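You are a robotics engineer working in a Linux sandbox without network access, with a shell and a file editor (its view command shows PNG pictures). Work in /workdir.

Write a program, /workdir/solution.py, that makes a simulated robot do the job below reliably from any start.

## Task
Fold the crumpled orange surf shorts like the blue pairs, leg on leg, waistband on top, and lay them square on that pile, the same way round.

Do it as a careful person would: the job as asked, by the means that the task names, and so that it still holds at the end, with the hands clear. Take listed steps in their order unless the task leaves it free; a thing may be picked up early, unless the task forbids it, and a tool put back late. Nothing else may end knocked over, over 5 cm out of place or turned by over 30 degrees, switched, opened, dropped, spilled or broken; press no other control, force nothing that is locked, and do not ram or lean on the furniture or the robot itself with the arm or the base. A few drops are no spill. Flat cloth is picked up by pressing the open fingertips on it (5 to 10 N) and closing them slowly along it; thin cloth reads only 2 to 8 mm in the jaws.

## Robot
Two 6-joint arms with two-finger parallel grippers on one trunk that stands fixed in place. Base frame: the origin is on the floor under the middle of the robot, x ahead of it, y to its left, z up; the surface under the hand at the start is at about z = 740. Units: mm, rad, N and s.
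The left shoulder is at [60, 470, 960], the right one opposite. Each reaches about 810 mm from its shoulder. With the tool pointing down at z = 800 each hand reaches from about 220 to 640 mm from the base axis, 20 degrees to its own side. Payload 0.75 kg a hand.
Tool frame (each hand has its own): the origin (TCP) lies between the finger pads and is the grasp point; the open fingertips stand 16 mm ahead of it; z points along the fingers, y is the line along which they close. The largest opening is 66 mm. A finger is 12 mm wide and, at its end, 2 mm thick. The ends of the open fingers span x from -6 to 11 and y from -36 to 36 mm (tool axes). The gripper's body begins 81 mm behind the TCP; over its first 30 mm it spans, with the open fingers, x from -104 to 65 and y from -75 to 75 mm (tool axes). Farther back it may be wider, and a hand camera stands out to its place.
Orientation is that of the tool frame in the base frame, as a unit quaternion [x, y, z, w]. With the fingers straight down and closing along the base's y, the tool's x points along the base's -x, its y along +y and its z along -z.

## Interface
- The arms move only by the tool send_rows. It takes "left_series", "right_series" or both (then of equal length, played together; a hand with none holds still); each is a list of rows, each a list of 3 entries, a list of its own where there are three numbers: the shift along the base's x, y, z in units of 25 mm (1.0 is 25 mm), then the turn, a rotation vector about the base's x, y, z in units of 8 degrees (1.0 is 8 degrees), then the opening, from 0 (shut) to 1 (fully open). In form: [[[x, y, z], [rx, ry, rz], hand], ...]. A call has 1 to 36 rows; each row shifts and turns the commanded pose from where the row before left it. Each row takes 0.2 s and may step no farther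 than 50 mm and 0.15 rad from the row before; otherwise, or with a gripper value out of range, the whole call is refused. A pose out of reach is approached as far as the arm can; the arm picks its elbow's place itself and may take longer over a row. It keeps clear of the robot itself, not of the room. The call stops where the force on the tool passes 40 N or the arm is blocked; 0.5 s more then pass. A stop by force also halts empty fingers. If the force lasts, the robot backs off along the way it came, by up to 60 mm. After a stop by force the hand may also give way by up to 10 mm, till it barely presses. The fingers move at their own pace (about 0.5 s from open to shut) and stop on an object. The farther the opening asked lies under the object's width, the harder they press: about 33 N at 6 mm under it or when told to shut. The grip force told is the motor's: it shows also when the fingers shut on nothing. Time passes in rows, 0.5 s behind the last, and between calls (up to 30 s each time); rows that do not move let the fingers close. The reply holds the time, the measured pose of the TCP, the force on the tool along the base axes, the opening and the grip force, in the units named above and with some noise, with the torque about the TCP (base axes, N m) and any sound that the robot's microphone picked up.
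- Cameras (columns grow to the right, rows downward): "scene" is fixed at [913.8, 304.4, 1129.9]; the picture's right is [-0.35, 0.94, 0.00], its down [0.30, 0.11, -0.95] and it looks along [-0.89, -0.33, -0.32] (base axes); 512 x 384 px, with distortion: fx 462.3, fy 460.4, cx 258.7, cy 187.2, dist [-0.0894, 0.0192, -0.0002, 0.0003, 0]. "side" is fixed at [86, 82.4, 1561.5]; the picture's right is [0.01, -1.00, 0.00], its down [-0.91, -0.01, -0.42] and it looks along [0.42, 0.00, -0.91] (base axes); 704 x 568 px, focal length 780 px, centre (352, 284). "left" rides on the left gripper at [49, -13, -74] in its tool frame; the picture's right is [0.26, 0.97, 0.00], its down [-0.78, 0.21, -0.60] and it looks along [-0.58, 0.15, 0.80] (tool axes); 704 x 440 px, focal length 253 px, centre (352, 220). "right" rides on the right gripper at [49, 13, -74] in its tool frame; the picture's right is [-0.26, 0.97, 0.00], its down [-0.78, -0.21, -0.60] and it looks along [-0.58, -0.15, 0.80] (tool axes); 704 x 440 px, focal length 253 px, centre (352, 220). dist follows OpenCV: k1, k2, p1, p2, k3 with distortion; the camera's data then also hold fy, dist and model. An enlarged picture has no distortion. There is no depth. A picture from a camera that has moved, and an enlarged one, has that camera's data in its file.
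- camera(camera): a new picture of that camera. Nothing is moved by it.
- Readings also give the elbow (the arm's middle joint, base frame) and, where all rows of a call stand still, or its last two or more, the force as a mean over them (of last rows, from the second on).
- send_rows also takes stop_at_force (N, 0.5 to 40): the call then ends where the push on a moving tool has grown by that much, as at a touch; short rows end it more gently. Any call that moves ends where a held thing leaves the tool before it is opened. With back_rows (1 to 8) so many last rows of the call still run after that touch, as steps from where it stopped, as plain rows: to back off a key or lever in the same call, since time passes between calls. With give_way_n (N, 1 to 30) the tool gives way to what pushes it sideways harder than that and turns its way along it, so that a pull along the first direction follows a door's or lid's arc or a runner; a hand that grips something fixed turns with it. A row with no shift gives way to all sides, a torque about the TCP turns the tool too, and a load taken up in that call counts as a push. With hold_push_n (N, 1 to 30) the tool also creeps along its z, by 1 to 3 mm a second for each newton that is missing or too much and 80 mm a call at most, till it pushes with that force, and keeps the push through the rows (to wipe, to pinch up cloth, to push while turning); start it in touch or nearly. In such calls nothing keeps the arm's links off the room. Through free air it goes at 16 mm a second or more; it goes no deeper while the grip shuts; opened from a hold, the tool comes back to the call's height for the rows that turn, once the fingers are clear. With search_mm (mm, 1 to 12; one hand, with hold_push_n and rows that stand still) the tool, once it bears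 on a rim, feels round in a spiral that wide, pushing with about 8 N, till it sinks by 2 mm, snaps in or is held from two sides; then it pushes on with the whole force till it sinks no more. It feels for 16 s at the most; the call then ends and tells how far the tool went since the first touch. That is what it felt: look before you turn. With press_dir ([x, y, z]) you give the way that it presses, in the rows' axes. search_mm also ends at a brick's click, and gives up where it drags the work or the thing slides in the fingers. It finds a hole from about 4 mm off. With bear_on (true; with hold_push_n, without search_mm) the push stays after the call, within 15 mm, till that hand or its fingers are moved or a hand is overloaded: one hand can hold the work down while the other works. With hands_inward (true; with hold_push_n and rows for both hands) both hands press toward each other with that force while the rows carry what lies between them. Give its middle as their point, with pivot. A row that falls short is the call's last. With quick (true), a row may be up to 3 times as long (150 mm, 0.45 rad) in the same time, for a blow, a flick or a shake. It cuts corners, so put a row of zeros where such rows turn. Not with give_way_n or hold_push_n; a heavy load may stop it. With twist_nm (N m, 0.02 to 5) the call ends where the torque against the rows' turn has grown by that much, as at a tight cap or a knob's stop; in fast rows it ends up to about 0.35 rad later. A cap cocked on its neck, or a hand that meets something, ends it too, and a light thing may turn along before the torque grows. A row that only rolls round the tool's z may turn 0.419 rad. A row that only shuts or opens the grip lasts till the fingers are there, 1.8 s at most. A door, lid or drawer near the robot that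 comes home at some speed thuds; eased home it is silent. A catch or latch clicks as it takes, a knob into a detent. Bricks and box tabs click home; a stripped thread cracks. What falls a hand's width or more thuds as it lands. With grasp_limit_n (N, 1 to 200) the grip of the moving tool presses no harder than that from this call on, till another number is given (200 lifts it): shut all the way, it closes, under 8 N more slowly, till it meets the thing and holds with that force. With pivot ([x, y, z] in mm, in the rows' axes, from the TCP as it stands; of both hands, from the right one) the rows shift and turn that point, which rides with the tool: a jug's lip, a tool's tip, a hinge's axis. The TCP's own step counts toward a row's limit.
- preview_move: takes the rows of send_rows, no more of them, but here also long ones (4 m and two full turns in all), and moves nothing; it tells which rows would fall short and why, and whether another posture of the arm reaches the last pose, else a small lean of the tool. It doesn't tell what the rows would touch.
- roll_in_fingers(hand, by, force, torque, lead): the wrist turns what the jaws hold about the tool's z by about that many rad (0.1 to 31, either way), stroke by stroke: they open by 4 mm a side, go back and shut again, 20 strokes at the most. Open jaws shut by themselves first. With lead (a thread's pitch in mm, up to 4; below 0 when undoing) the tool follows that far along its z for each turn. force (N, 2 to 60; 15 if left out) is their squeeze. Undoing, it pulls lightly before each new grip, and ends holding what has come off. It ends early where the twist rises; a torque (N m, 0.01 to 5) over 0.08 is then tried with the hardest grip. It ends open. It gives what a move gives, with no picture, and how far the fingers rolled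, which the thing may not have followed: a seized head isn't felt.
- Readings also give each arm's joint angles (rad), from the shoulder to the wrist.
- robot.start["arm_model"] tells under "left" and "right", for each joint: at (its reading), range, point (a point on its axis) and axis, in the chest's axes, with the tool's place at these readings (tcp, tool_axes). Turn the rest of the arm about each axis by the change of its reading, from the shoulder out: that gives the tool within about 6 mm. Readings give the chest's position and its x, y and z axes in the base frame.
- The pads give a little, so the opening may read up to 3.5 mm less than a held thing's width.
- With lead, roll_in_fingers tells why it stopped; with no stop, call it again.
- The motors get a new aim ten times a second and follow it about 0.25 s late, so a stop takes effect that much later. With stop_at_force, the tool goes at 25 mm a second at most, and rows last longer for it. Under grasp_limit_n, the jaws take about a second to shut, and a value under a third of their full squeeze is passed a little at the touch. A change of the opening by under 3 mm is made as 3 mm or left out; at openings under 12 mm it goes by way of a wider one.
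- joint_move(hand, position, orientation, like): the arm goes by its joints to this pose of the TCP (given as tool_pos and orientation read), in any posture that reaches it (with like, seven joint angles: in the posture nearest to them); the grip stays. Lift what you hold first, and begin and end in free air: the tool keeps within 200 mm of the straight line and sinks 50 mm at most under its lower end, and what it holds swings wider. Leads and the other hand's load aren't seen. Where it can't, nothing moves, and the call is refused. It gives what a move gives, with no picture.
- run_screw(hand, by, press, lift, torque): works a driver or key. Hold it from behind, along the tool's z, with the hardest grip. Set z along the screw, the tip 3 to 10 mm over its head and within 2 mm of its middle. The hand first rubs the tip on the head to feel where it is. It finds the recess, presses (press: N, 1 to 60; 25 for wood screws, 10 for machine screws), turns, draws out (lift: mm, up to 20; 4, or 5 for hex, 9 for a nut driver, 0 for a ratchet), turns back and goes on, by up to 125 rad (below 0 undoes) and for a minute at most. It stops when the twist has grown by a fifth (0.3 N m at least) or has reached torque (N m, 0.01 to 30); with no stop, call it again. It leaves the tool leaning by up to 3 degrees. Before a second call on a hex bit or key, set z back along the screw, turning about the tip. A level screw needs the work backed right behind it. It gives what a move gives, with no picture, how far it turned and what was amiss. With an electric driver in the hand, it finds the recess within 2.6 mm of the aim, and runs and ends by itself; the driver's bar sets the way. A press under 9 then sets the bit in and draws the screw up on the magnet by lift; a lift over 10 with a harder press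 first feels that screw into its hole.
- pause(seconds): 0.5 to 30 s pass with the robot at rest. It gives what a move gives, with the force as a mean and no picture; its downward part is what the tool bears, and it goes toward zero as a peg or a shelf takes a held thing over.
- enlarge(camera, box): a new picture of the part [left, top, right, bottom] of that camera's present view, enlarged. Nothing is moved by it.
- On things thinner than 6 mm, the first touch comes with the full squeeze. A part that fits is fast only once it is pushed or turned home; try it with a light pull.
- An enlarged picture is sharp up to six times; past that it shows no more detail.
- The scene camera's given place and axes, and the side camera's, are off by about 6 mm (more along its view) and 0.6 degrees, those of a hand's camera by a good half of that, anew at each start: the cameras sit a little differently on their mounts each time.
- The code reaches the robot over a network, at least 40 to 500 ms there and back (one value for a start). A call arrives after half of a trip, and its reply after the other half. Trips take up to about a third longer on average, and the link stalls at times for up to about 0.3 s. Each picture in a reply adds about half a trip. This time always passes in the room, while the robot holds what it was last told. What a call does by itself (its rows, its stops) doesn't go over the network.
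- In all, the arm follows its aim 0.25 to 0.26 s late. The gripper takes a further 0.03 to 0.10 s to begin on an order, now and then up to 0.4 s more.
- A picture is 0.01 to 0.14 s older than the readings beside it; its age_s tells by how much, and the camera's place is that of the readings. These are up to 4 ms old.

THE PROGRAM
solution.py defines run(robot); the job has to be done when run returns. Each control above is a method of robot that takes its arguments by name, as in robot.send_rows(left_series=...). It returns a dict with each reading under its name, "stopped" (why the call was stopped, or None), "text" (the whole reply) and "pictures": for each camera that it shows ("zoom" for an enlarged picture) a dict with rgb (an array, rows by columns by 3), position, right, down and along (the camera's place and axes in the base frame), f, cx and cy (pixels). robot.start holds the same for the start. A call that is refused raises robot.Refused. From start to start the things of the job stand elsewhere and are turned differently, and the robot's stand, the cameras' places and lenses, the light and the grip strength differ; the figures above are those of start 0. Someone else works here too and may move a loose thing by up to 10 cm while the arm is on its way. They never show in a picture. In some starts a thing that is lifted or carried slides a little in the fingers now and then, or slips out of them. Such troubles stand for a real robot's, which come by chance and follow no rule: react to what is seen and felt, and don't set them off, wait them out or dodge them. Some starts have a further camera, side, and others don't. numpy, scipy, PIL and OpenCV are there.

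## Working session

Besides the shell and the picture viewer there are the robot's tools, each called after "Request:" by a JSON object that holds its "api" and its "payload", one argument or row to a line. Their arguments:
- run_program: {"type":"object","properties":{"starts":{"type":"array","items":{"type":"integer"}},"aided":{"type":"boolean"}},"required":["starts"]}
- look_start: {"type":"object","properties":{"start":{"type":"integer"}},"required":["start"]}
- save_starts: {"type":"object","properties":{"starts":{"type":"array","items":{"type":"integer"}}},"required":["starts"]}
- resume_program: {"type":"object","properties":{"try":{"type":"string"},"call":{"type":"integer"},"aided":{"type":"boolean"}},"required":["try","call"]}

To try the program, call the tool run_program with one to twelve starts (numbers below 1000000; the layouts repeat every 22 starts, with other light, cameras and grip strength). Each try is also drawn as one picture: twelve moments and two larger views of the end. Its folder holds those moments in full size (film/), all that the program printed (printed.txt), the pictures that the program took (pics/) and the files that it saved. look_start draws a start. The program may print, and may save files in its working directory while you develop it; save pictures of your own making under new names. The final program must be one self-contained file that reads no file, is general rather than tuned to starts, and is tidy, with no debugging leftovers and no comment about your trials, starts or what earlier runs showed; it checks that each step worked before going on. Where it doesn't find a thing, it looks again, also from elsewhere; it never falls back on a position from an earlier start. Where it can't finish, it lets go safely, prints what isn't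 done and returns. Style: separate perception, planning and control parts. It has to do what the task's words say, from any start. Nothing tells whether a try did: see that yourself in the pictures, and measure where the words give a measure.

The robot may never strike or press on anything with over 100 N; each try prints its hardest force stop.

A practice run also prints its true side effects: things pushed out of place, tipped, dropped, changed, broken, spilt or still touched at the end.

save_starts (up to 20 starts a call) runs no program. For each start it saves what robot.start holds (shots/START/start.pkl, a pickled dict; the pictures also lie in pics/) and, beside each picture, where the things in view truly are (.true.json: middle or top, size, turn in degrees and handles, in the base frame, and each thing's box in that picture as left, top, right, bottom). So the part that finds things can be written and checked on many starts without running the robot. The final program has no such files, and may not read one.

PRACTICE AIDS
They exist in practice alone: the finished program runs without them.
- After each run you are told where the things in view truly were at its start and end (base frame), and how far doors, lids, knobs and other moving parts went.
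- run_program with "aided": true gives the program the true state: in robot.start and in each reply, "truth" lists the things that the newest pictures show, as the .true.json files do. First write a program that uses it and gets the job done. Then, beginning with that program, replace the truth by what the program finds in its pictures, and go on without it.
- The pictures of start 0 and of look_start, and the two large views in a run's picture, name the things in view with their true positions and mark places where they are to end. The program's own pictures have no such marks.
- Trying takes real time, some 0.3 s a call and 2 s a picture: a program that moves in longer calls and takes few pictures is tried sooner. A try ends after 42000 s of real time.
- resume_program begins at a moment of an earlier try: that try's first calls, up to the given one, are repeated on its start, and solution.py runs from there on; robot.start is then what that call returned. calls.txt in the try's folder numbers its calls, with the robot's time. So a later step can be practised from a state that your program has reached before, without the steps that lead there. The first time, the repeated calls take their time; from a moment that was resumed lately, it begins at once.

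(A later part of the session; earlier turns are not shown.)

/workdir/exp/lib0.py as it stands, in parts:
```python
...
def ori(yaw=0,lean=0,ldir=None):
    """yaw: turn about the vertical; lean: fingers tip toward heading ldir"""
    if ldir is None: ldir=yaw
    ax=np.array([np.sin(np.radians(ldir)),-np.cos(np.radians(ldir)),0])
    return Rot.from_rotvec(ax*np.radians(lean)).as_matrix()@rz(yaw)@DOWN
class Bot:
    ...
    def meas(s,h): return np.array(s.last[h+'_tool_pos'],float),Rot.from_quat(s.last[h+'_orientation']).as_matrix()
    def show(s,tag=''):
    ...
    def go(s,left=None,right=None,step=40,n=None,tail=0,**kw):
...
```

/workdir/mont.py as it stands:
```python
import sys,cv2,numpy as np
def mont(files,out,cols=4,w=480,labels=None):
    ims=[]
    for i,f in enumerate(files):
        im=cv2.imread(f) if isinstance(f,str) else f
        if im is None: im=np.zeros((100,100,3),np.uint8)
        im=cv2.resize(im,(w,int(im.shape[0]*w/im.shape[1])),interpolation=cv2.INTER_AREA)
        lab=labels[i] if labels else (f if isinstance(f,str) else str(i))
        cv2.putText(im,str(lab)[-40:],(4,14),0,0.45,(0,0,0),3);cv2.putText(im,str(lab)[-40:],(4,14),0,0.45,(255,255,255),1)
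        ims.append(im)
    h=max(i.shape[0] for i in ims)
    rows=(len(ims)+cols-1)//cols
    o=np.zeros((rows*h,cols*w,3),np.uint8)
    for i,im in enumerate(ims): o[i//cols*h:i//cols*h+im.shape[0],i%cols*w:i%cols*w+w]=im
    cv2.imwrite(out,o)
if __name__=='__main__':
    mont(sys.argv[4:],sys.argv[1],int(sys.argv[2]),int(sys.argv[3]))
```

View /workdir/tmp/m1.png

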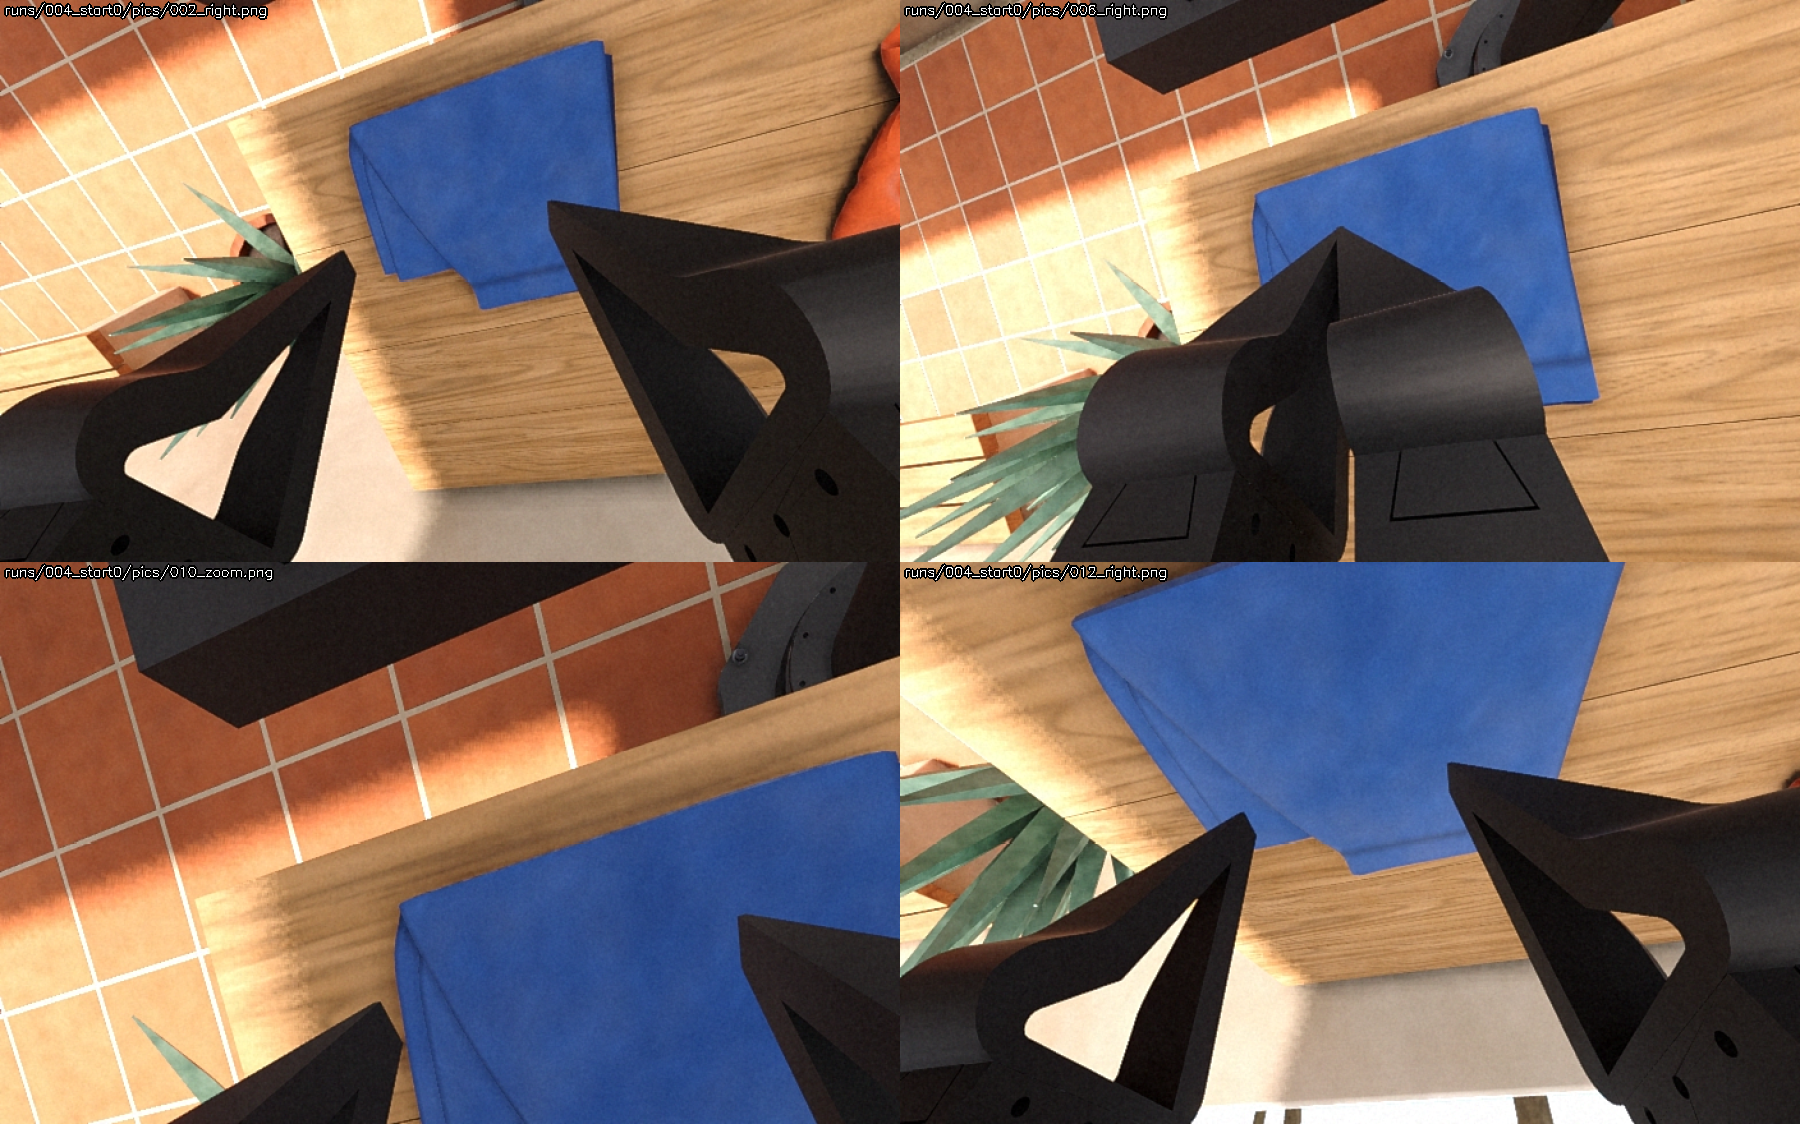

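View /workdir/runs/004_start0/pics/004_zoom.png

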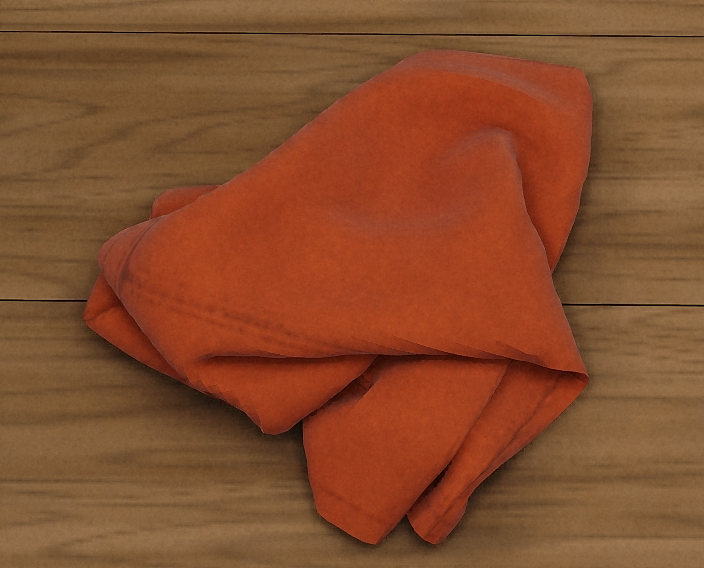

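```bash
cd /workdir; cat > tools.py <<'E'
import numpy as np, cv2, json, glob, pickle
from mont import mont
np.set_printoptions(suppress=True,precision=1,linewidth=200)
def load(f):
    p=json.load(open(f[:-4]+'.json'))
    p={k:(np.array(v,float) if isinstance(v,list) else v) for k,v in p.items()}
    p['rgb']=cv2.imread(f)[:,:,::-1].copy(); return p
def proj(p,P):
    d=np.asarray(P,float)-p['position']; z=d@p['along']; z=np.where(z>1,z,np.nan); x=d@p['right']/z; y=d@p['down']/z
    if 'dist' in p:
        k=p['dist']; r=x*x+y*y; s=1+k[0]*r+k[1]*r*r; x,y=x*s,y*s
    return np.stack([p['cx']+p['f']*x,p['cy']+p.get('fy',p['f'])*y],-1)
def rect(p,z=742,x=(150,950),y=(-750,750),s=1.0,grid=True):
    X,Y=np.meshgrid(np.arange(x[1],x[0],-s),np.arange(y[1],y[0],-s),indexing='ij')
    uv=np.nan_to_num(proj(p,np.stack([X,Y,np.full_like(X,z)],-1)),nan=-10).astype(np.float32)
    im=cv2.remap(p['rgb'],uv[...,0]-.5,uv[...,1]-.5,cv2.INTER_CUBIC)[:,:,::-1].copy()
    if grid: im=drawgrid(im,x,y,s)
    return im
def drawgrid(im,x,y,s):
    for gx in range(int(np.ceil(x[0]/100))*100,x[1],100):
        for gy in range(int(np.ceil(y[0]/100))*100,y[1],100):
            cv2.drawMarker(im,(int((y[1]-gy)/s),int((x[1]-gx)/s)),(255,255,255),cv2.MARKER_CROSS,5)
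        cv2.putText(im,str(gx),(2,int((x[1]-gx)/s)+4),0,.4,(255,255,0),1)
    for gy in range(int(np.ceil(y[0]/100))*100,y[1],100): cv2.putText(im,str(gy),(int((y[1]-gy)/s)-12,im.shape[0]-4),0,.4,(255,255,0),1)
    return im
E
python3 -c "
from tools import *
P='runs/004_start0/pics/'
a=rect(load(P+'002_right.png'),772,(150,950),(-800,0)); b=rect(load(P+'006_right.png'),772,(150,950),(-800,0))
c=rect(load('shots/0/pics/000_left.png'),740,(150,950),(-800,800))
cv2.imwrite('tmp/m1.png',np.vstack([np.hstack([a,b]),c]))
"
```

```text
(no output)
```

View /workdir/tmp/m1.png

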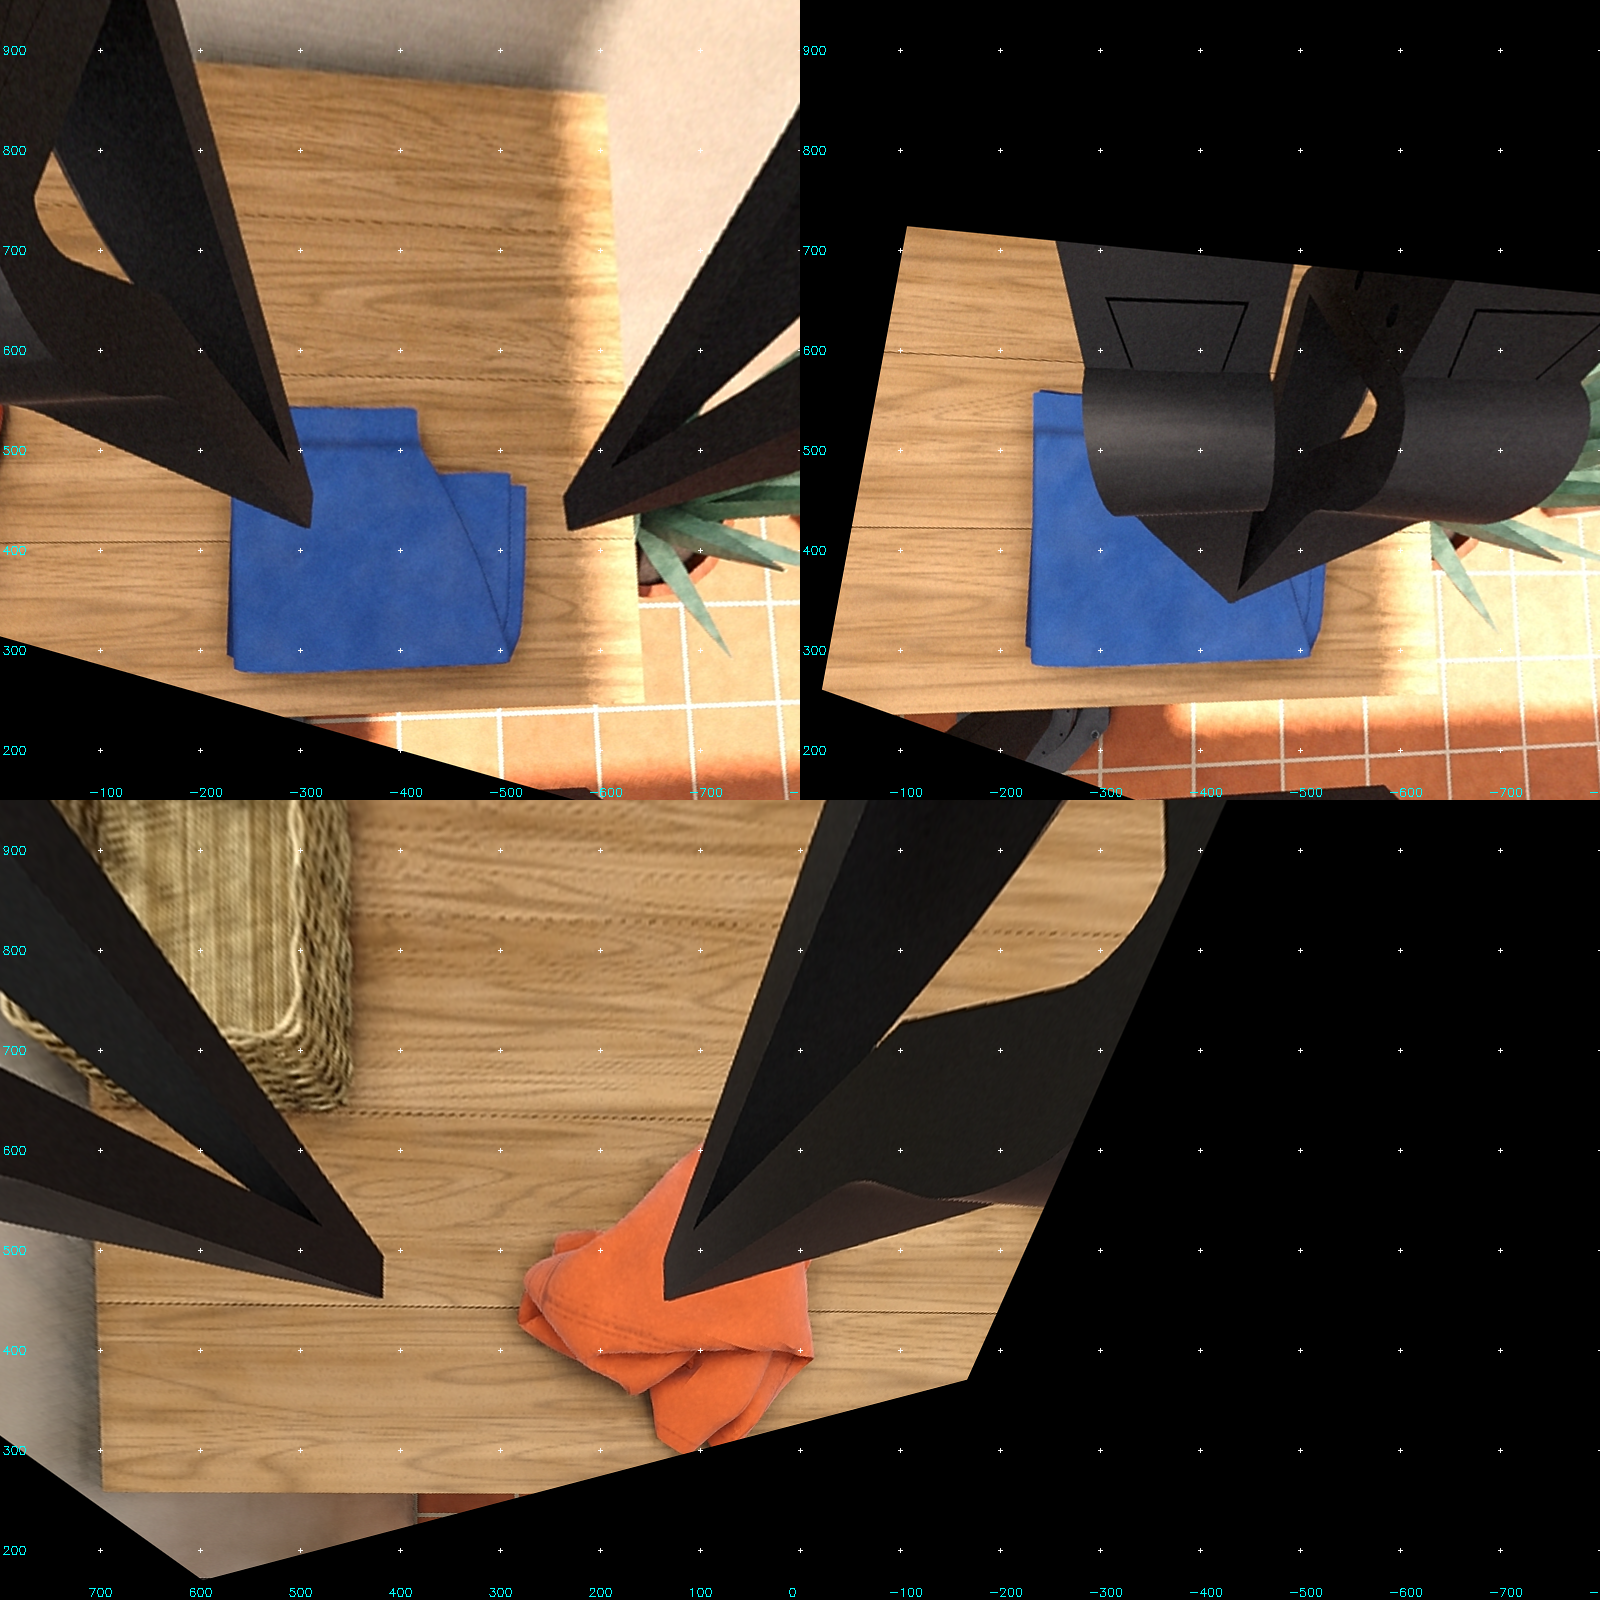

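```bash
cd /workdir; cat >> exp/lib0.py <<'E'
    def truth(s):
        return [t for t in s.last['truth'] if t['name'].startswith('orange')][0]
    def pinch(s,h,xy,R,z0=860,push=6,zt=756,close=8):
        s.go(**{h:([xy[0],xy[1],z0],R,1)}); s.show('above')
        s.go(**{h:([xy[0],xy[1],zt+18],R,1)},step=25); s.show('near')
        s.last=s.r.send_rows(**{h+'_series':[[[0,0,0],[0,0,0],1]]*6+[[[0,0,0],[0,0,0],1-(i+1)/close] for i in range(close)]+[[[0,0,0],[0,0,0],0]]*2},hold_push_n=push)
        s.g[h]=0; s.show('pinched'); print(s.last['text'].split('chest pos')[0][-400:], s.last['text'].split('chest axes')[1][50:])
        p,_=s.meas(h); s.cmd[h]=(np.array([xy[0],xy[1],p[2]]),R)
    def cam(s,*cs):
        for c in cs: r=s.r.camera(camera=c)
        return r['pictures'][c]
E
cat exp/lib0.py - > solution.py <<'E'
def run(robot):
    b=Bot(robot); t0=time.time()
    b.go(left=([440,255,900],ori(0,0)),right=([380,-400,1080],ori(0,0)))
    b.pinch('left',(440,250),ori(0,0),z0=880)
    b.go(left=([440,250,900],None)); b.show('up'); b.cam('side','left')
    b.go(left=([450,150,1100],ori(-30,40))); b.show('up'); b.cam('side','scene')
    b.go(left=([470,100,1300],ori(-40,75)),right=([330,-330,1100],ori(70,50))); b.show('up'); b.cam('side','scene','right')
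    print(time.time()-t0)
E
```

```text
(no output)
```

Request:
{"api": "run_program", "payload": {
  "starts": [0],
  "aided": true
}}

```text
start 0: the program ran to its end; ended at 25 s after 14 calls; force stops 0; side effects: surf shorts is still touched; picture: runs/005_start0/film.png
truly, at the start (base frame, mm): orange surf shorts middle [443.0, 123.0, 767.0], its own corners (two of the hem, then the upper outer ends) [[492.0, 92.0, 741.0], [467.0, 214.0, 741.0], [479.0, 158.0, 753.0], [531.0, 136.0, 741.0]], the middle of its top edge [446.0, 265.0, 773.0], 24% lying open; folded blue shorts middle [436.0, -410.0, 764.0], turned -89.0 degrees; folded blue shorts middle [428.0, -413.0, 748.0], turned -91.0 degrees
truly, at the end (base frame, mm): orange surf shorts middle [501.0, 80.0, 1038.0], its own corners (two of the hem, then the upper outer ends) [[527.0, 4.0, 800.0], [506.0, 175.0, 772.0], [512.0, 26.0, 1127.0], [565.0, 139.0, 1171.0]], the middle of its top edge [490.0, 94.0, 1286.0], 13% lying open; folded blue shorts middle [436.0, -410.0, 764.0], turned -89.0 degrees; folded blue shorts middle [428.0, -413.0, 748.0], turned -91.0 degrees
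name': 'orange surf shorts', 'centre': [441.0, 132.0, 761.0], 'corners': [[293.0, 71.0, 743.0], [576.0, -8.0, 750.0], [604.0, 96.0, 744.0], [408.0, 280.0, 751.0]], 'top_z': 805.0, 'own_corners': [[491.0, 94.0, 741.0], [469.0, 212.0, 741.0], [481.0, 165.0, 751.0], [528.0, 136.0, 741.0]], 'lies_open': 0.24, 'neck': [449.0, 252.0, 755.0]}
t_tool_pos: [381.0, -398.4, 1082.5]
right_orientation: [0.001, 1.0, 0.007, -0.004]
right_force: [2.9, 1.1, -0.2]
right_mean force: [2.85, 1.16, 0.64]
right_ft_torque: [-0.02, -0.05, -0.05]
right_opening: 65.9
right_grip_force: 0.0
right_joint angles: [0.209, -0.094, 0.0, 1.606, 0.016, 1.637, 0.211]
right_elbow: [89.9, -463.9, 1263.9]
left joints allow a turn about the tool's z of: [3.491, -2.443]
 1, -0.0001, 1.0]]
up t=17.4 stop=None
   l p=[432.7 251.2 882.3] err=[ -7.3   1.2 -17.7] rot=[ 0.3  1.4 -0.2] F=[-0.5, -0.3, -4.1] op=5.0 gf=29.6
   r p=[ 381.  -398.4 1082.6] err=[1.  1.6 2.6] rot=[ 0.8  0.5 -0.1] F=[2.3, 0.4, 0.3] op=65.9 gf=0.0
   {'name': 'orange surf shorts', 'centre': [438.0, 142.0, 777.0], 'corners': [[291.0, 80.0, 754.0], [562.0, 4.0, 756.0], [591.0, 107.0, 741.0], [410.0, 289.0, 754.0]], 'top_z': 890.0, 'own_corners': [[490.0, 98.0, 741.0], [469.0, 212.0, 741.0], [476.0, 168.0, 762.0], [536.0, 186.0, 759.0]], 'lies_open': 0.24, 'neck': [440.0, 254.0, 869.0]}
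up t=20.1 stop=None
   l p=[ 450.2  151.3 1074.1] err=[  0.2   1.3 -25.9] rot=[0.9 2.5 0.1] F=[-0.5, -0.1, -4.8] op=5.0 gf=29.9
   r p=[ 380.8 -398.5 1082.7] err=[0.8 1.5 2.7] rot=[ 0.8  0.5 -0.1] F=[2.1, 1.3, 0.7] op=65.9 gf=0.1
   {'name': 'orange surf shorts', 'centre': [452.0, 127.0, 853.0], 'corners': [[291.0, 113.0, 749.0], [356.0, 21.0, 777.0], [588.0, 36.0, 769.0], [455.0, 258.0, 770.0]], 'top_z': 1090.0, 'own_corners': [[490.0, 99.0, 741.0], [469.0, 212.0, 741.0], [511.0, 91.0, 907.0], [485.0, 214.0, 945.0]], 'lies_open': 0.19, 'neck': [465.0, 148.0, 1068.0]}
up t=23.6 stop=None
   l p=[ 473.4   98.8 1280.1] err=[  3.4  -1.2 -19.9] rot=[ 1.   1.8 -0.2] F=[-4.6, 3.4, -6.1] op=5.0 gf=29.9
   r p=[ 331.8 -329.2 1106.3] err=[1.8 0.8 6.3] rot=[0.7 1.6 0.7] F=[3.8, 0.5, 1.9] op=65.9 gf=0.1
   {'name': 'orange surf shorts', 'centre': [498.0, 79.0, 1037.0], 'corners': [[418.0, -18.0, 860.0], [541.0, -53.0, 949.0], [574.0, 132.0, 1176.0], [484.0, 195.0, 795.0]], 'top_z': 1301.0, 'own_corners': [[519.0, 2.0, 799.0], [488.0, 173.0, 769.0], [509.0, 27.0, 1125.0], [568.0, 137.0, 1170.0]], 'lies_open': 0.13, 'neck': [490.0, 94.0, 1284.0]}
615.8326857089996
```

```bash
cd /workdir; R=runs/005_start0; cat $R/calls.txt; cut -c1-300 $R/printed.txt | head -30; ls $R/pics; python3 mont.py tmp/m1.png 3 640 $(ls $R/pics/*.png | grep -v 000_)
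```

```text
1 2.5 s send_rows
2 3.4 s send_rows
3 5.1 s send_rows
4 15.4 s send_rows
5 17.4 s send_rows
6 17.6 s camera
7 17.9 s camera
8 20.1 s send_rows
9 20.3 s camera
10 20.6 s camera
11 23.6 s send_rows
12 23.9 s camera
13 24.2 s camera
14 24.5 s camera
above t=3.4 stop=None
   l p=[441.6 252.6 884.2] err=[1.6 2.6 4.2] rot=[-0.3 -0.3  0. ] F=[1.2, -1.1, 1.8] op=65.9 gf=0.0
   r p=[ 382.  -397.9 1082.4] err=[2.  2.1 2.4] rot=[ 0.8  0.5 -0.1] F=[3.2, 1.4, 1.3] op=65.9 gf=0.0
   {'name': 'orange surf shorts', 'centre': [443.0, 123.0, 767.0], 'corners': [[292.0, 80.0, 754.0], [572.0, -22.0, 745.0], [604.0, 78.0, 742.0], [423.0, 272.0, 760.0]], 'top_z': 825.0, 'own_corners': [[492.0, 92.0, 741.0], [467.0, 214.0, 741.0], [479.0, 158.0, 753.0], [531.0, 136.0, 741.0]], 'lies_
near t=5.1 stop=None
   l p=[440.2 252.1 780.1] err=[0.2 2.1 6.1] rot=[-0.5 -0.6  0. ] F=[1.8, -0.2, 2.9] op=65.9 gf=0.1
   r p=[ 381.9 -398.  1082.4] err=[1.9 2.  2.4] rot=[ 0.8  0.5 -0.1] F=[4.5, 0.5, 0.9] op=65.9 gf=0.1
   {'name': 'orange surf shorts', 'centre': [443.0, 124.0, 764.0], 'corners': [[292.0, 80.0, 753.0], [573.0, -20.0, 747.0], [606.0, 81.0, 744.0], [423.0, 274.0, 757.0]], 'top_z': 803.0, 'own_corners': [[492.0, 92.0, 741.0], [468.0, 213.0, 741.0], [480.0, 157.0, 751.0], [531.0, 135.0, 741.0]], 'lies_
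pinched t=15.4 stop=None
   l p=[440.1 247.3 768.1] err=[ 0.1 -2.7 -5.9] rot=[-1.1 -1.   0.2] F=[-0.1, -1.0, 7.6] op=8.6 gf=4.9
   r p=[ 381.  -398.4 1082.5] err=[1.  1.6 2.5] rot=[ 0.8  0.5 -0.1] F=[2.9, 1.1, -0.2] op=65.9 gf=0.0
   {'name': 'orange surf shorts', 'centre': [441.0, 132.0, 761.0], 'corners': [[293.0, 71.0, 743.0], [576.0, -8.0, 750.0], [604.0, 96.0, 744.0], [408.0, 280.0, 751.0]], 'top_z': 805.0, 'own_corners': [[491.0, 94.0, 741.0], [469.0, 212.0, 741.0], [481.0, 165.0, 751.0], [528.0, 136.0, 741.0]], 'lies_o
t_tool_pos: [381.0, -398.4, 1082.5]
right_orientation: [0.001, 1.0, 0.007, -0.004]
right_force: [2.9, 1.1, -0.2]
right_mean force: [2.85, 1.16, 0.64]
right_ft_torque: [-0.02, -0.05, -0.05]
right_opening: 65.9
right_grip_force: 0.0
right_joint angles: [0.209, -0.094, 0.0, 1.606, 0.016, 1.637, 0.211]
right_elbow: [89.9, -463.9, 1263.9]
left joints allow a turn about the tool's z of: [3.491, -2.443]
 1, -0.0001, 1.0]]
up t=17.4 stop=None
   l p=[432.7 251.2 882.3] err=[ -7.3   1.2 -17.7] rot=[ 0.3  1.4 -0.2] F=[-0.5, -0.3, -4.1] op=5.0 gf=29.6
   r p=[ 381.  -398.4 1082.6] err=[1.  1.6 2.6] rot=[ 0.8  0.5 -0.1] F=[2.3, 0.4, 0.3] op=65.9 gf=0.0
   {'name': 'orange surf shorts', 'centre': [438.0, 142.0, 777.0], 'corners': [[291.0, 80.0, 754.0], [562.0, 4.0, 756.0], [591.0, 107.0, 741.0], [410.0, 289.0, 754.0]], 'top_z': 890.0, 'own_corners': [[490.0, 98.0, 741.0], [469.0, 212.0, 741.0], [476.0, 168.0, 762.0], [536.0, 186.0, 759.0]], 'lies_o
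up t=20.1 stop=None
   l p=[ 450.2  151.3 1074.1] err=[  0.2   1.3 -25.9] rot=[0.9 2.5 0.1] F=[-0.5, -0.1, -4.8] op=5.0 gf=29.9
   r p=[ 380.8 -398.5 1082.7] err=[0.8 1.5 2.7] rot=[ 0.8  0.5 -0.1] F=[2.1, 1.3, 0.7] op=65.9 gf=0.1
000_left.json
000_left.png
000_right.json
000_right.png
000_scene.json
000_scene.png
000_side.json
000_side.png
008_side.json
008_side.png
009_left.json
009_left.png
011_side.json
011_side.png
012_scene.json
012_scene.png
014_side.json
014_side.png
015_scene.json
015_scene.png
016_right.json
016_right.png
```

View /workdir/tmp/m1.png

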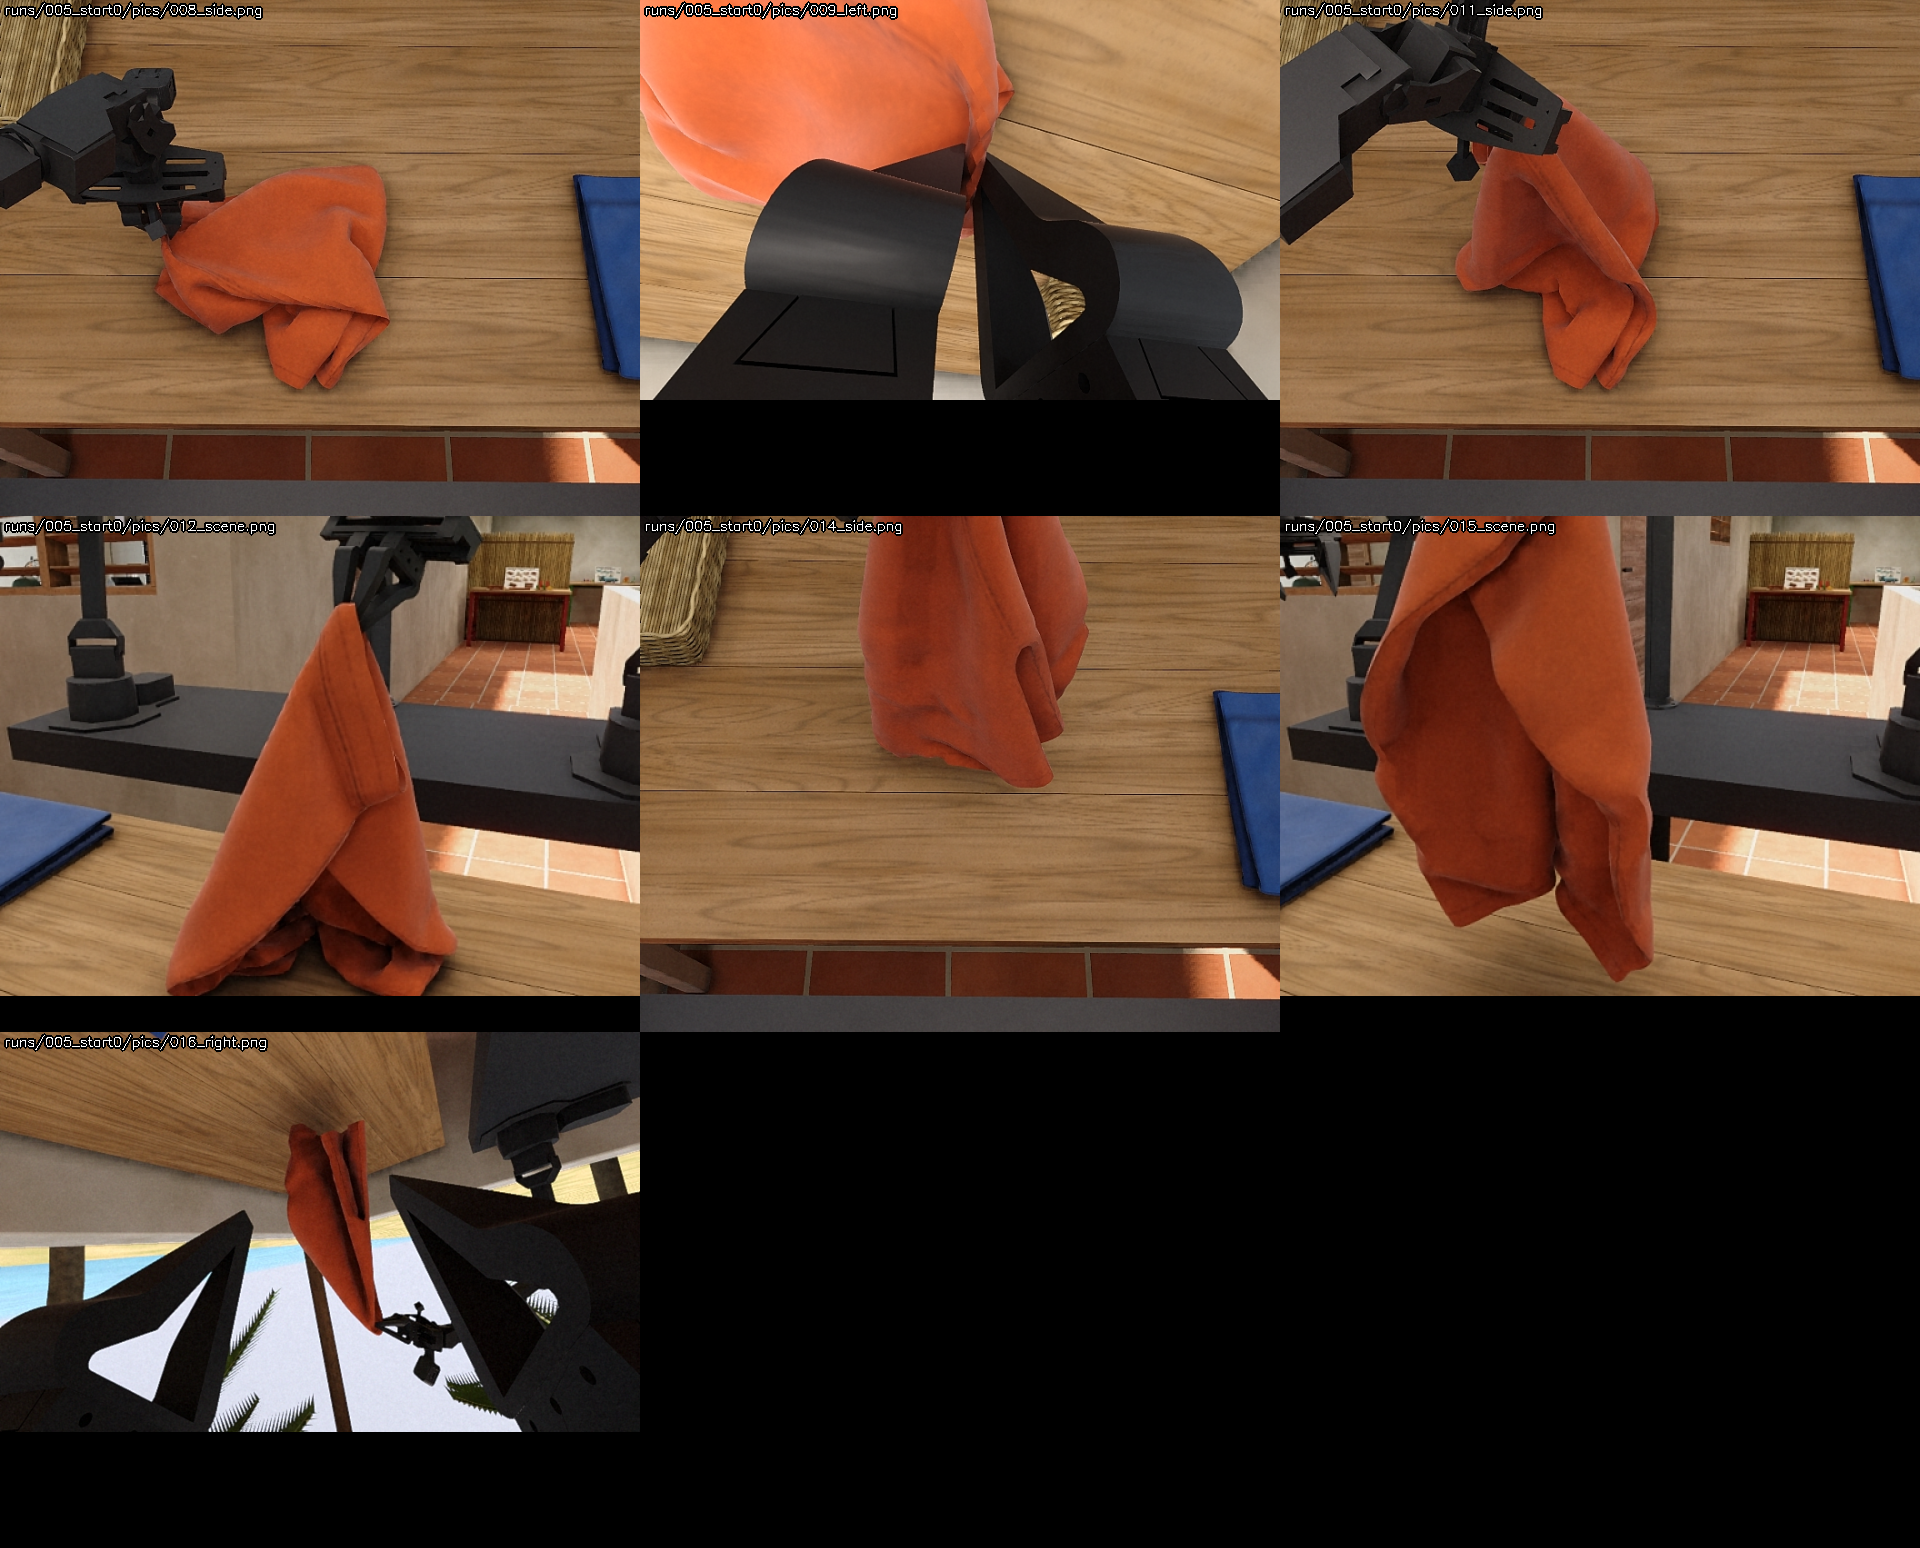

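```bash
cd /workdir; python3 -c "
from tools import *
P='runs/004_start0/pics/'
p=load(P+'004_zoom.png')
def ray(p,u,v):
    d=p['along']+p['right']*(u-p['cx'])/p['f']+p['down']*(v-p['cy'])/p['f']; return d
for u,v,z in [(585,378,760),(585,378,775),(105,262,775),(130,275,785),(200,305,795),(300,345,800),(400,350,800),(500,355,780)]:
    d=ray(p,u,v); print(u,v,p['position']+d*(z-p['position'][2])/d[2])
im=p['rgb'][:,:,::-1].copy()
for P3 in [[492.0, 92.0, 741.0], [467.0, 214.0, 741.0], [479.0, 158.0, 753.0], [531.0, 136.0, 741.0],[446,265,773],[292.0, 80.0, 754.0], [572.0, -22.0, 745.0], [604.0, 78.0, 742.0], [423.0, 272.0, 760.0]]:
    u=proj(p,P3); cv2.circle(im,tuple(u.astype(int)),4,(255,255,0),1)
g=cv2.GaussianBlur(p['rgb'][:,:,0].astype(np.float32),(0,0),1.5); g=np.clip(128+(np.log(g+5)-np.log(cv2.GaussianBlur(g,(0,0),8)+5))*900,0,255).astype(np.uint8)
cv2.imwrite('tmp/m1.png',np.hstack([im,cv2.cvtColor(g,8)]))
import pickle
for i in range(44):
    try: s=pickle.load(open(f'shots/{i}/start.pkl','rb')); print(i,s['left_tool_pos'],s['right_tool_pos'])
    except: pass
" | head -40
```

```text
585 378 [385.9 -10.3 760. ]
585 378 [380.3  -8.6 775. ]
105 262 [448.2 260.8 775. ]
130 275 [435.7 243.9 785. ]
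200 305 [413.5 202.1 795. ]
300 345 [388.5 146.2 800. ]
400 350 [386.1  92.6 800. ]
500 355 [391.5  38.1 780. ]
0 [352.9, 224.6, 1040.4] [344.4, -73.5, 999.5]
1 [306.5, 177.3, 1060.3] [277.6, -78.5, 1062.3]
2 [456.5, 336.9, 995.2] [340.0, -93.5, 1006.1]
3 [390.3, 257.6, 1030.8] [279.8, -68.0, 1043.3]
4 [353.3, 224.1, 990.6] [344.2, -75.1, 1018.5]
5 [383.1, 276.1, 1040.7] [330.3, -124.5, 1054.9]
6 [352.2, 225.3, 1044.7] [276.6, -80.6, 1053.3]
7 [394.7, 248.0, 1002.7] [332.6, -118.4, 1025.8]
8 [341.7, 241.7, 1083.3] [342.3, -80.4, 967.3]
9 [427.4, 355.1, 1068.8] [350.3, 12.9, 965.7]
10 [427.1, 248.4, 995.8] [274.9, -90.8, 1051.2]
11 [347.6, 233.3, 1066.9] [337.0, -103.8, 1019.7]
12 [342.0, 239.9, 1019.3] [330.0, -125.3, 1044.3]
13 [357.1, 216.8, 995.8] [344.0, -74.6, 967.5]
14 [468.7, 341.2, 1006.7] [282.2, -60.9, 1043.6]
15 [351.4, 226.6, 1028.7] [342.7, -83.8, 1040.0]
16 [387.9, 220.3, 996.4] [343.3, -75.7, 966.9]
17 [322.9, 266.6, 1098.8] [350.4, -25.9, 1008.2]
18 [418.8, 310.4, 991.0] [329.4, -125.3, 1005.2]
19 [382.0, 435.7, 1056.1] [349.7, -29.6, 966.3]
20 [319.8, 271.0, 1088.9] [349.8, -32.9, 1004.3]
21 [378.5, 340.8, 1000.4] [344.9, -69.5, 967.4]
22 [339.0, 244.7, 1019.2] [273.2, -94.7, 1051.7]
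23 [310.3, 170.9, 1082.9] [338.3, -98.2, 998.6]
24 [361.5, 209.0, 1000.6] [277.4, -80.9, 1070.1]
25 [354.4, 299.6, 1038.2] [341.3, -83.4, 967.5]
26 [343.3, 239.0, 1031.6] [333.5, -114.5, 997.0]
27 [338.8, 245.2, 1024.2] [329.8, -125.3, 1025.5]
28 [336.2, 249.4, 1080.1] [338.4, -96.0, 968.3]
29 [300.7, 186.5, 1091.1] [345.7, -64.2, 967.2]
30 [477.6, 353.4, 992.1] [344.8, -69.7, 1020.3]
31 [328.9, 310.2, 1011.6] [350.7, -8.5, 966.0]
```

View /workdir/tmp/m1.png

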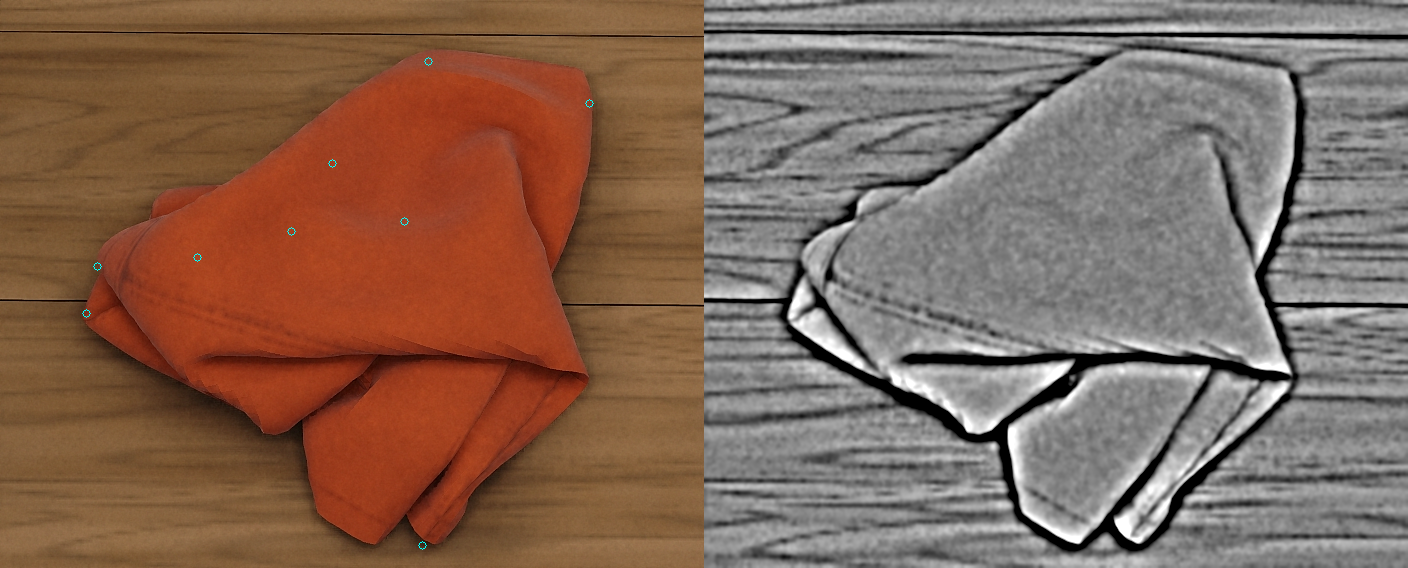

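```bash
cd /workdir; cat >> exp/lib0.py <<'E'
    def path(s,segs,**kw):
        """segs: list of (n, {hand:(p,R,g)})"""
        hands=sorted({h for _,T in segs for h in T}); rows={h:[] for h in hands}
        for n,T in segs:
            D={}
            for h in hands:
                t=T.get(h,(None,None,None)); t=tuple(t)+(None,)*(3-len(t))
                p=s.cmd[h][0] if t[0] is None else np.array(t[0],float); R=s.cmd[h][1] if t[1] is None else t[1]; g=s.g[h] if t[2] is None else t[2]
                dp=p-s.cmd[h][0]; dr=Rot.from_matrix(R@s.cmd[h][1].T).as_rotvec()
                n=max(n,int(np.ceil(np.linalg.norm(dp)/49)),int(np.ceil(np.linalg.norm(dr)/0.147))); D[h]=(dp,dr,p,R,g)
            for h,d in D.items():
                rows[h]+=[[(d[0]/n/25).tolist(),(np.degrees(d[1])/n/8).tolist(),float(np.clip(s.g[h]+(d[4]-s.g[h])*(i+1)/n,0,1))] for i in range(n)]
                s.cmd[h]=(d[2],d[3]); s.g[h]=d[4]
        N=len(rows[hands[0]])
        for k in range(0,N,36):
            s.last=s.r.send_rows(**{h+'_series':v[k:k+36] for h,v in rows.items()},**kw)
            if s.last['stopped']: print('STOPPED',s.last['stopped'])
        extra=[k for k in s.last if not k.startswith(('left_','right_','chest','left joints','right joints')) and k not in ('stopped','text','time','truth','pictures')]
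        if extra: print({k:s.last[k] for k in extra})
        print('rows',N,'wall %.0f'%(time.time()%100000))
def heap_frame(t):
    a=np.array(t['own_corners'])[:,:2].tolist()+[t['neck'][:2]]
    b=[[492,92],[467,214],[479,158],[531,136],[446,265]]
    a=np.array(a)@[1,1j]; b=np.array(b)@[1,1j]
    r=((a-a.mean())*np.conj(b-b.mean())).sum(); r/=abs(r)
    def f(x,y):
        z=(x+1j*y-b.mean())*r+a.mean(); return np.array([z.real,z.imag])
    return f,np.degrees(np.angle(r))
def P(xy,z): return np.array([xy[0],xy[1],z],float)
E
cat exp/lib0.py - > solution.py <<'E'
def twohand(b,f,a,var):
    n=f(438,238); c=f(392,22)
    RL=ori(-90+a-10,0); RR=ori(90+a-10,12)
    b.path([(1,dict(left=(P(n,900),RL),right=(P(c,900),RR))),(3,dict(left=(P(n,790),),right=(P(c,790),)))]); b.show('near')
    b.cam('left','right')
    b.path([(3,dict(left=(P(n,748),),right=(P(c,745),)))]); b.show('pressed')
    b.path([(6,dict(left=(P(n,750),None,0),right=(P(c,747),None,0)))]); b.show('shut')
    d=np.linalg.norm(n-c)
    if var==0:
        b.path([(4,dict(left=(P(n,850),),right=(P(c,850),))),(1,dict(left=([470,120+d/2,1200],ori(-90,35)),right=([470,120-d/2,1200],ori(90,35))))]); b.show('up')
        b.cam('side','scene','left','right')
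        b.path([(1,dict(left=([560,120+d/2,1080],ori(-90,30,-60)),right=([560,120-d/2,1080],ori(90,45,70)))),
                (8,dict(left=([380,120+d/2,850],ori(-90,5)),right=([380,120-d/2,850],ori(90,20)))),
                (4,dict(left=([300,120+d/2,775],ori(-90,0)),right=([300,120-d/2,775],ori(90,15))))]); b.show('down')
    else:
        b.path([(4,dict(left=(P(n,850),),right=(P(c,850),))),(1,dict(left=([470,120+d/2*.7,1290],ori(-90,50)),right=([470,120-d/2*.7,1290-d*.71],ori(90,45))))]); b.show('up')
        b.cam('side','scene','left','right')
        b.path([(1,dict(left=([540,20+d/2*.7,1200],ori(-90,50,-60)),right=([540,20-d/2*.7,1200-d*.71],ori(90,45,70)))),
                (8,dict(left=([380,90+d/2*.93,850+d*.36],ori(-90,5)),right=([380,90-d/2*.93,850],ori(90,20)))),
                (4,dict(left=([300,120+d/2,775],ori(-90,0)),right=([300,120-d/2,775],ori(90,15))))]); b.show('down')
    b.path([(2,dict(left=(None,None,.5),right=(None,None,.5))),(2,dict(left=([300,120+d/2,860],),right=([300,120-d/2,860],))),(1,dict(left=([330,450,1050],ori(-70,10),1),right=([300,-250,1050],ori(50,10),1)))]); b.show('off')
    b.cam('side','scene','left','right')
def onehand(b,f,a,var):
    n=f(440,250)
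    b.path([(1,dict(left=(P(n,900),ori(a-10,0)),right=([300,-250,1050],ori(50,10)))),(3,dict(left=(P(n,790),))),(3,dict(left=(P(n,748),))),(6,dict(left=(P(n,750),None,0)))]); b.show('shut')
    if var==0:
        b.path([(4,dict(left=(P(n,850),))),(1,dict(left=([500,0,1300],ori(-80,70,-55))))]); b.show('up')
        b.cam('scene','right')
        b.path([(10,dict(left=([540,250,930],ori(-90,20,-45)))),(6,dict(left=([540,420,790],ori(-90,0))))]); b.show('down')
    else:
        b.path([(4,dict(left=(P(n,850),))),(1,dict(left=([500,50,1300],ori(70,70,-45))))]); b.show('up')
        b.cam('scene','right')
        b.path([(10,dict(left=([540,250,930],ori(80,20,-45)))),(6,dict(left=([540,420,790],ori(80,0))))]); b.show('down')
    b.path([(2,dict(left=(None,None,.5))),(2,dict(left=([540,430,860],))),(1,dict(left=([330,450,1050],ori(-70,10),1)))]); b.show('off')
    b.cam('side','scene','left','right')
def run(robot):
    b=Bot(robot); print('wall %.0f'%(time.time()%100000))
    f,a=heap_frame(b.truth())
    x=robot.start['left_tool_pos'][0]
    k=int(np.argmin(np.abs(np.array([352.9,394.7,387.9,378.5])-x)))
    [twohand,onehand][k//2](b,f,a,k%2)
E
(for i in $(seq 1 400); do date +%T; top -bn1 | sed -n '1p;8,11p'; sleep 20; done > tmp/top.log 2>&1 &) ; python3 -c "import time;print(time.time()%100000)"
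```

```text
63205.42006921768
```

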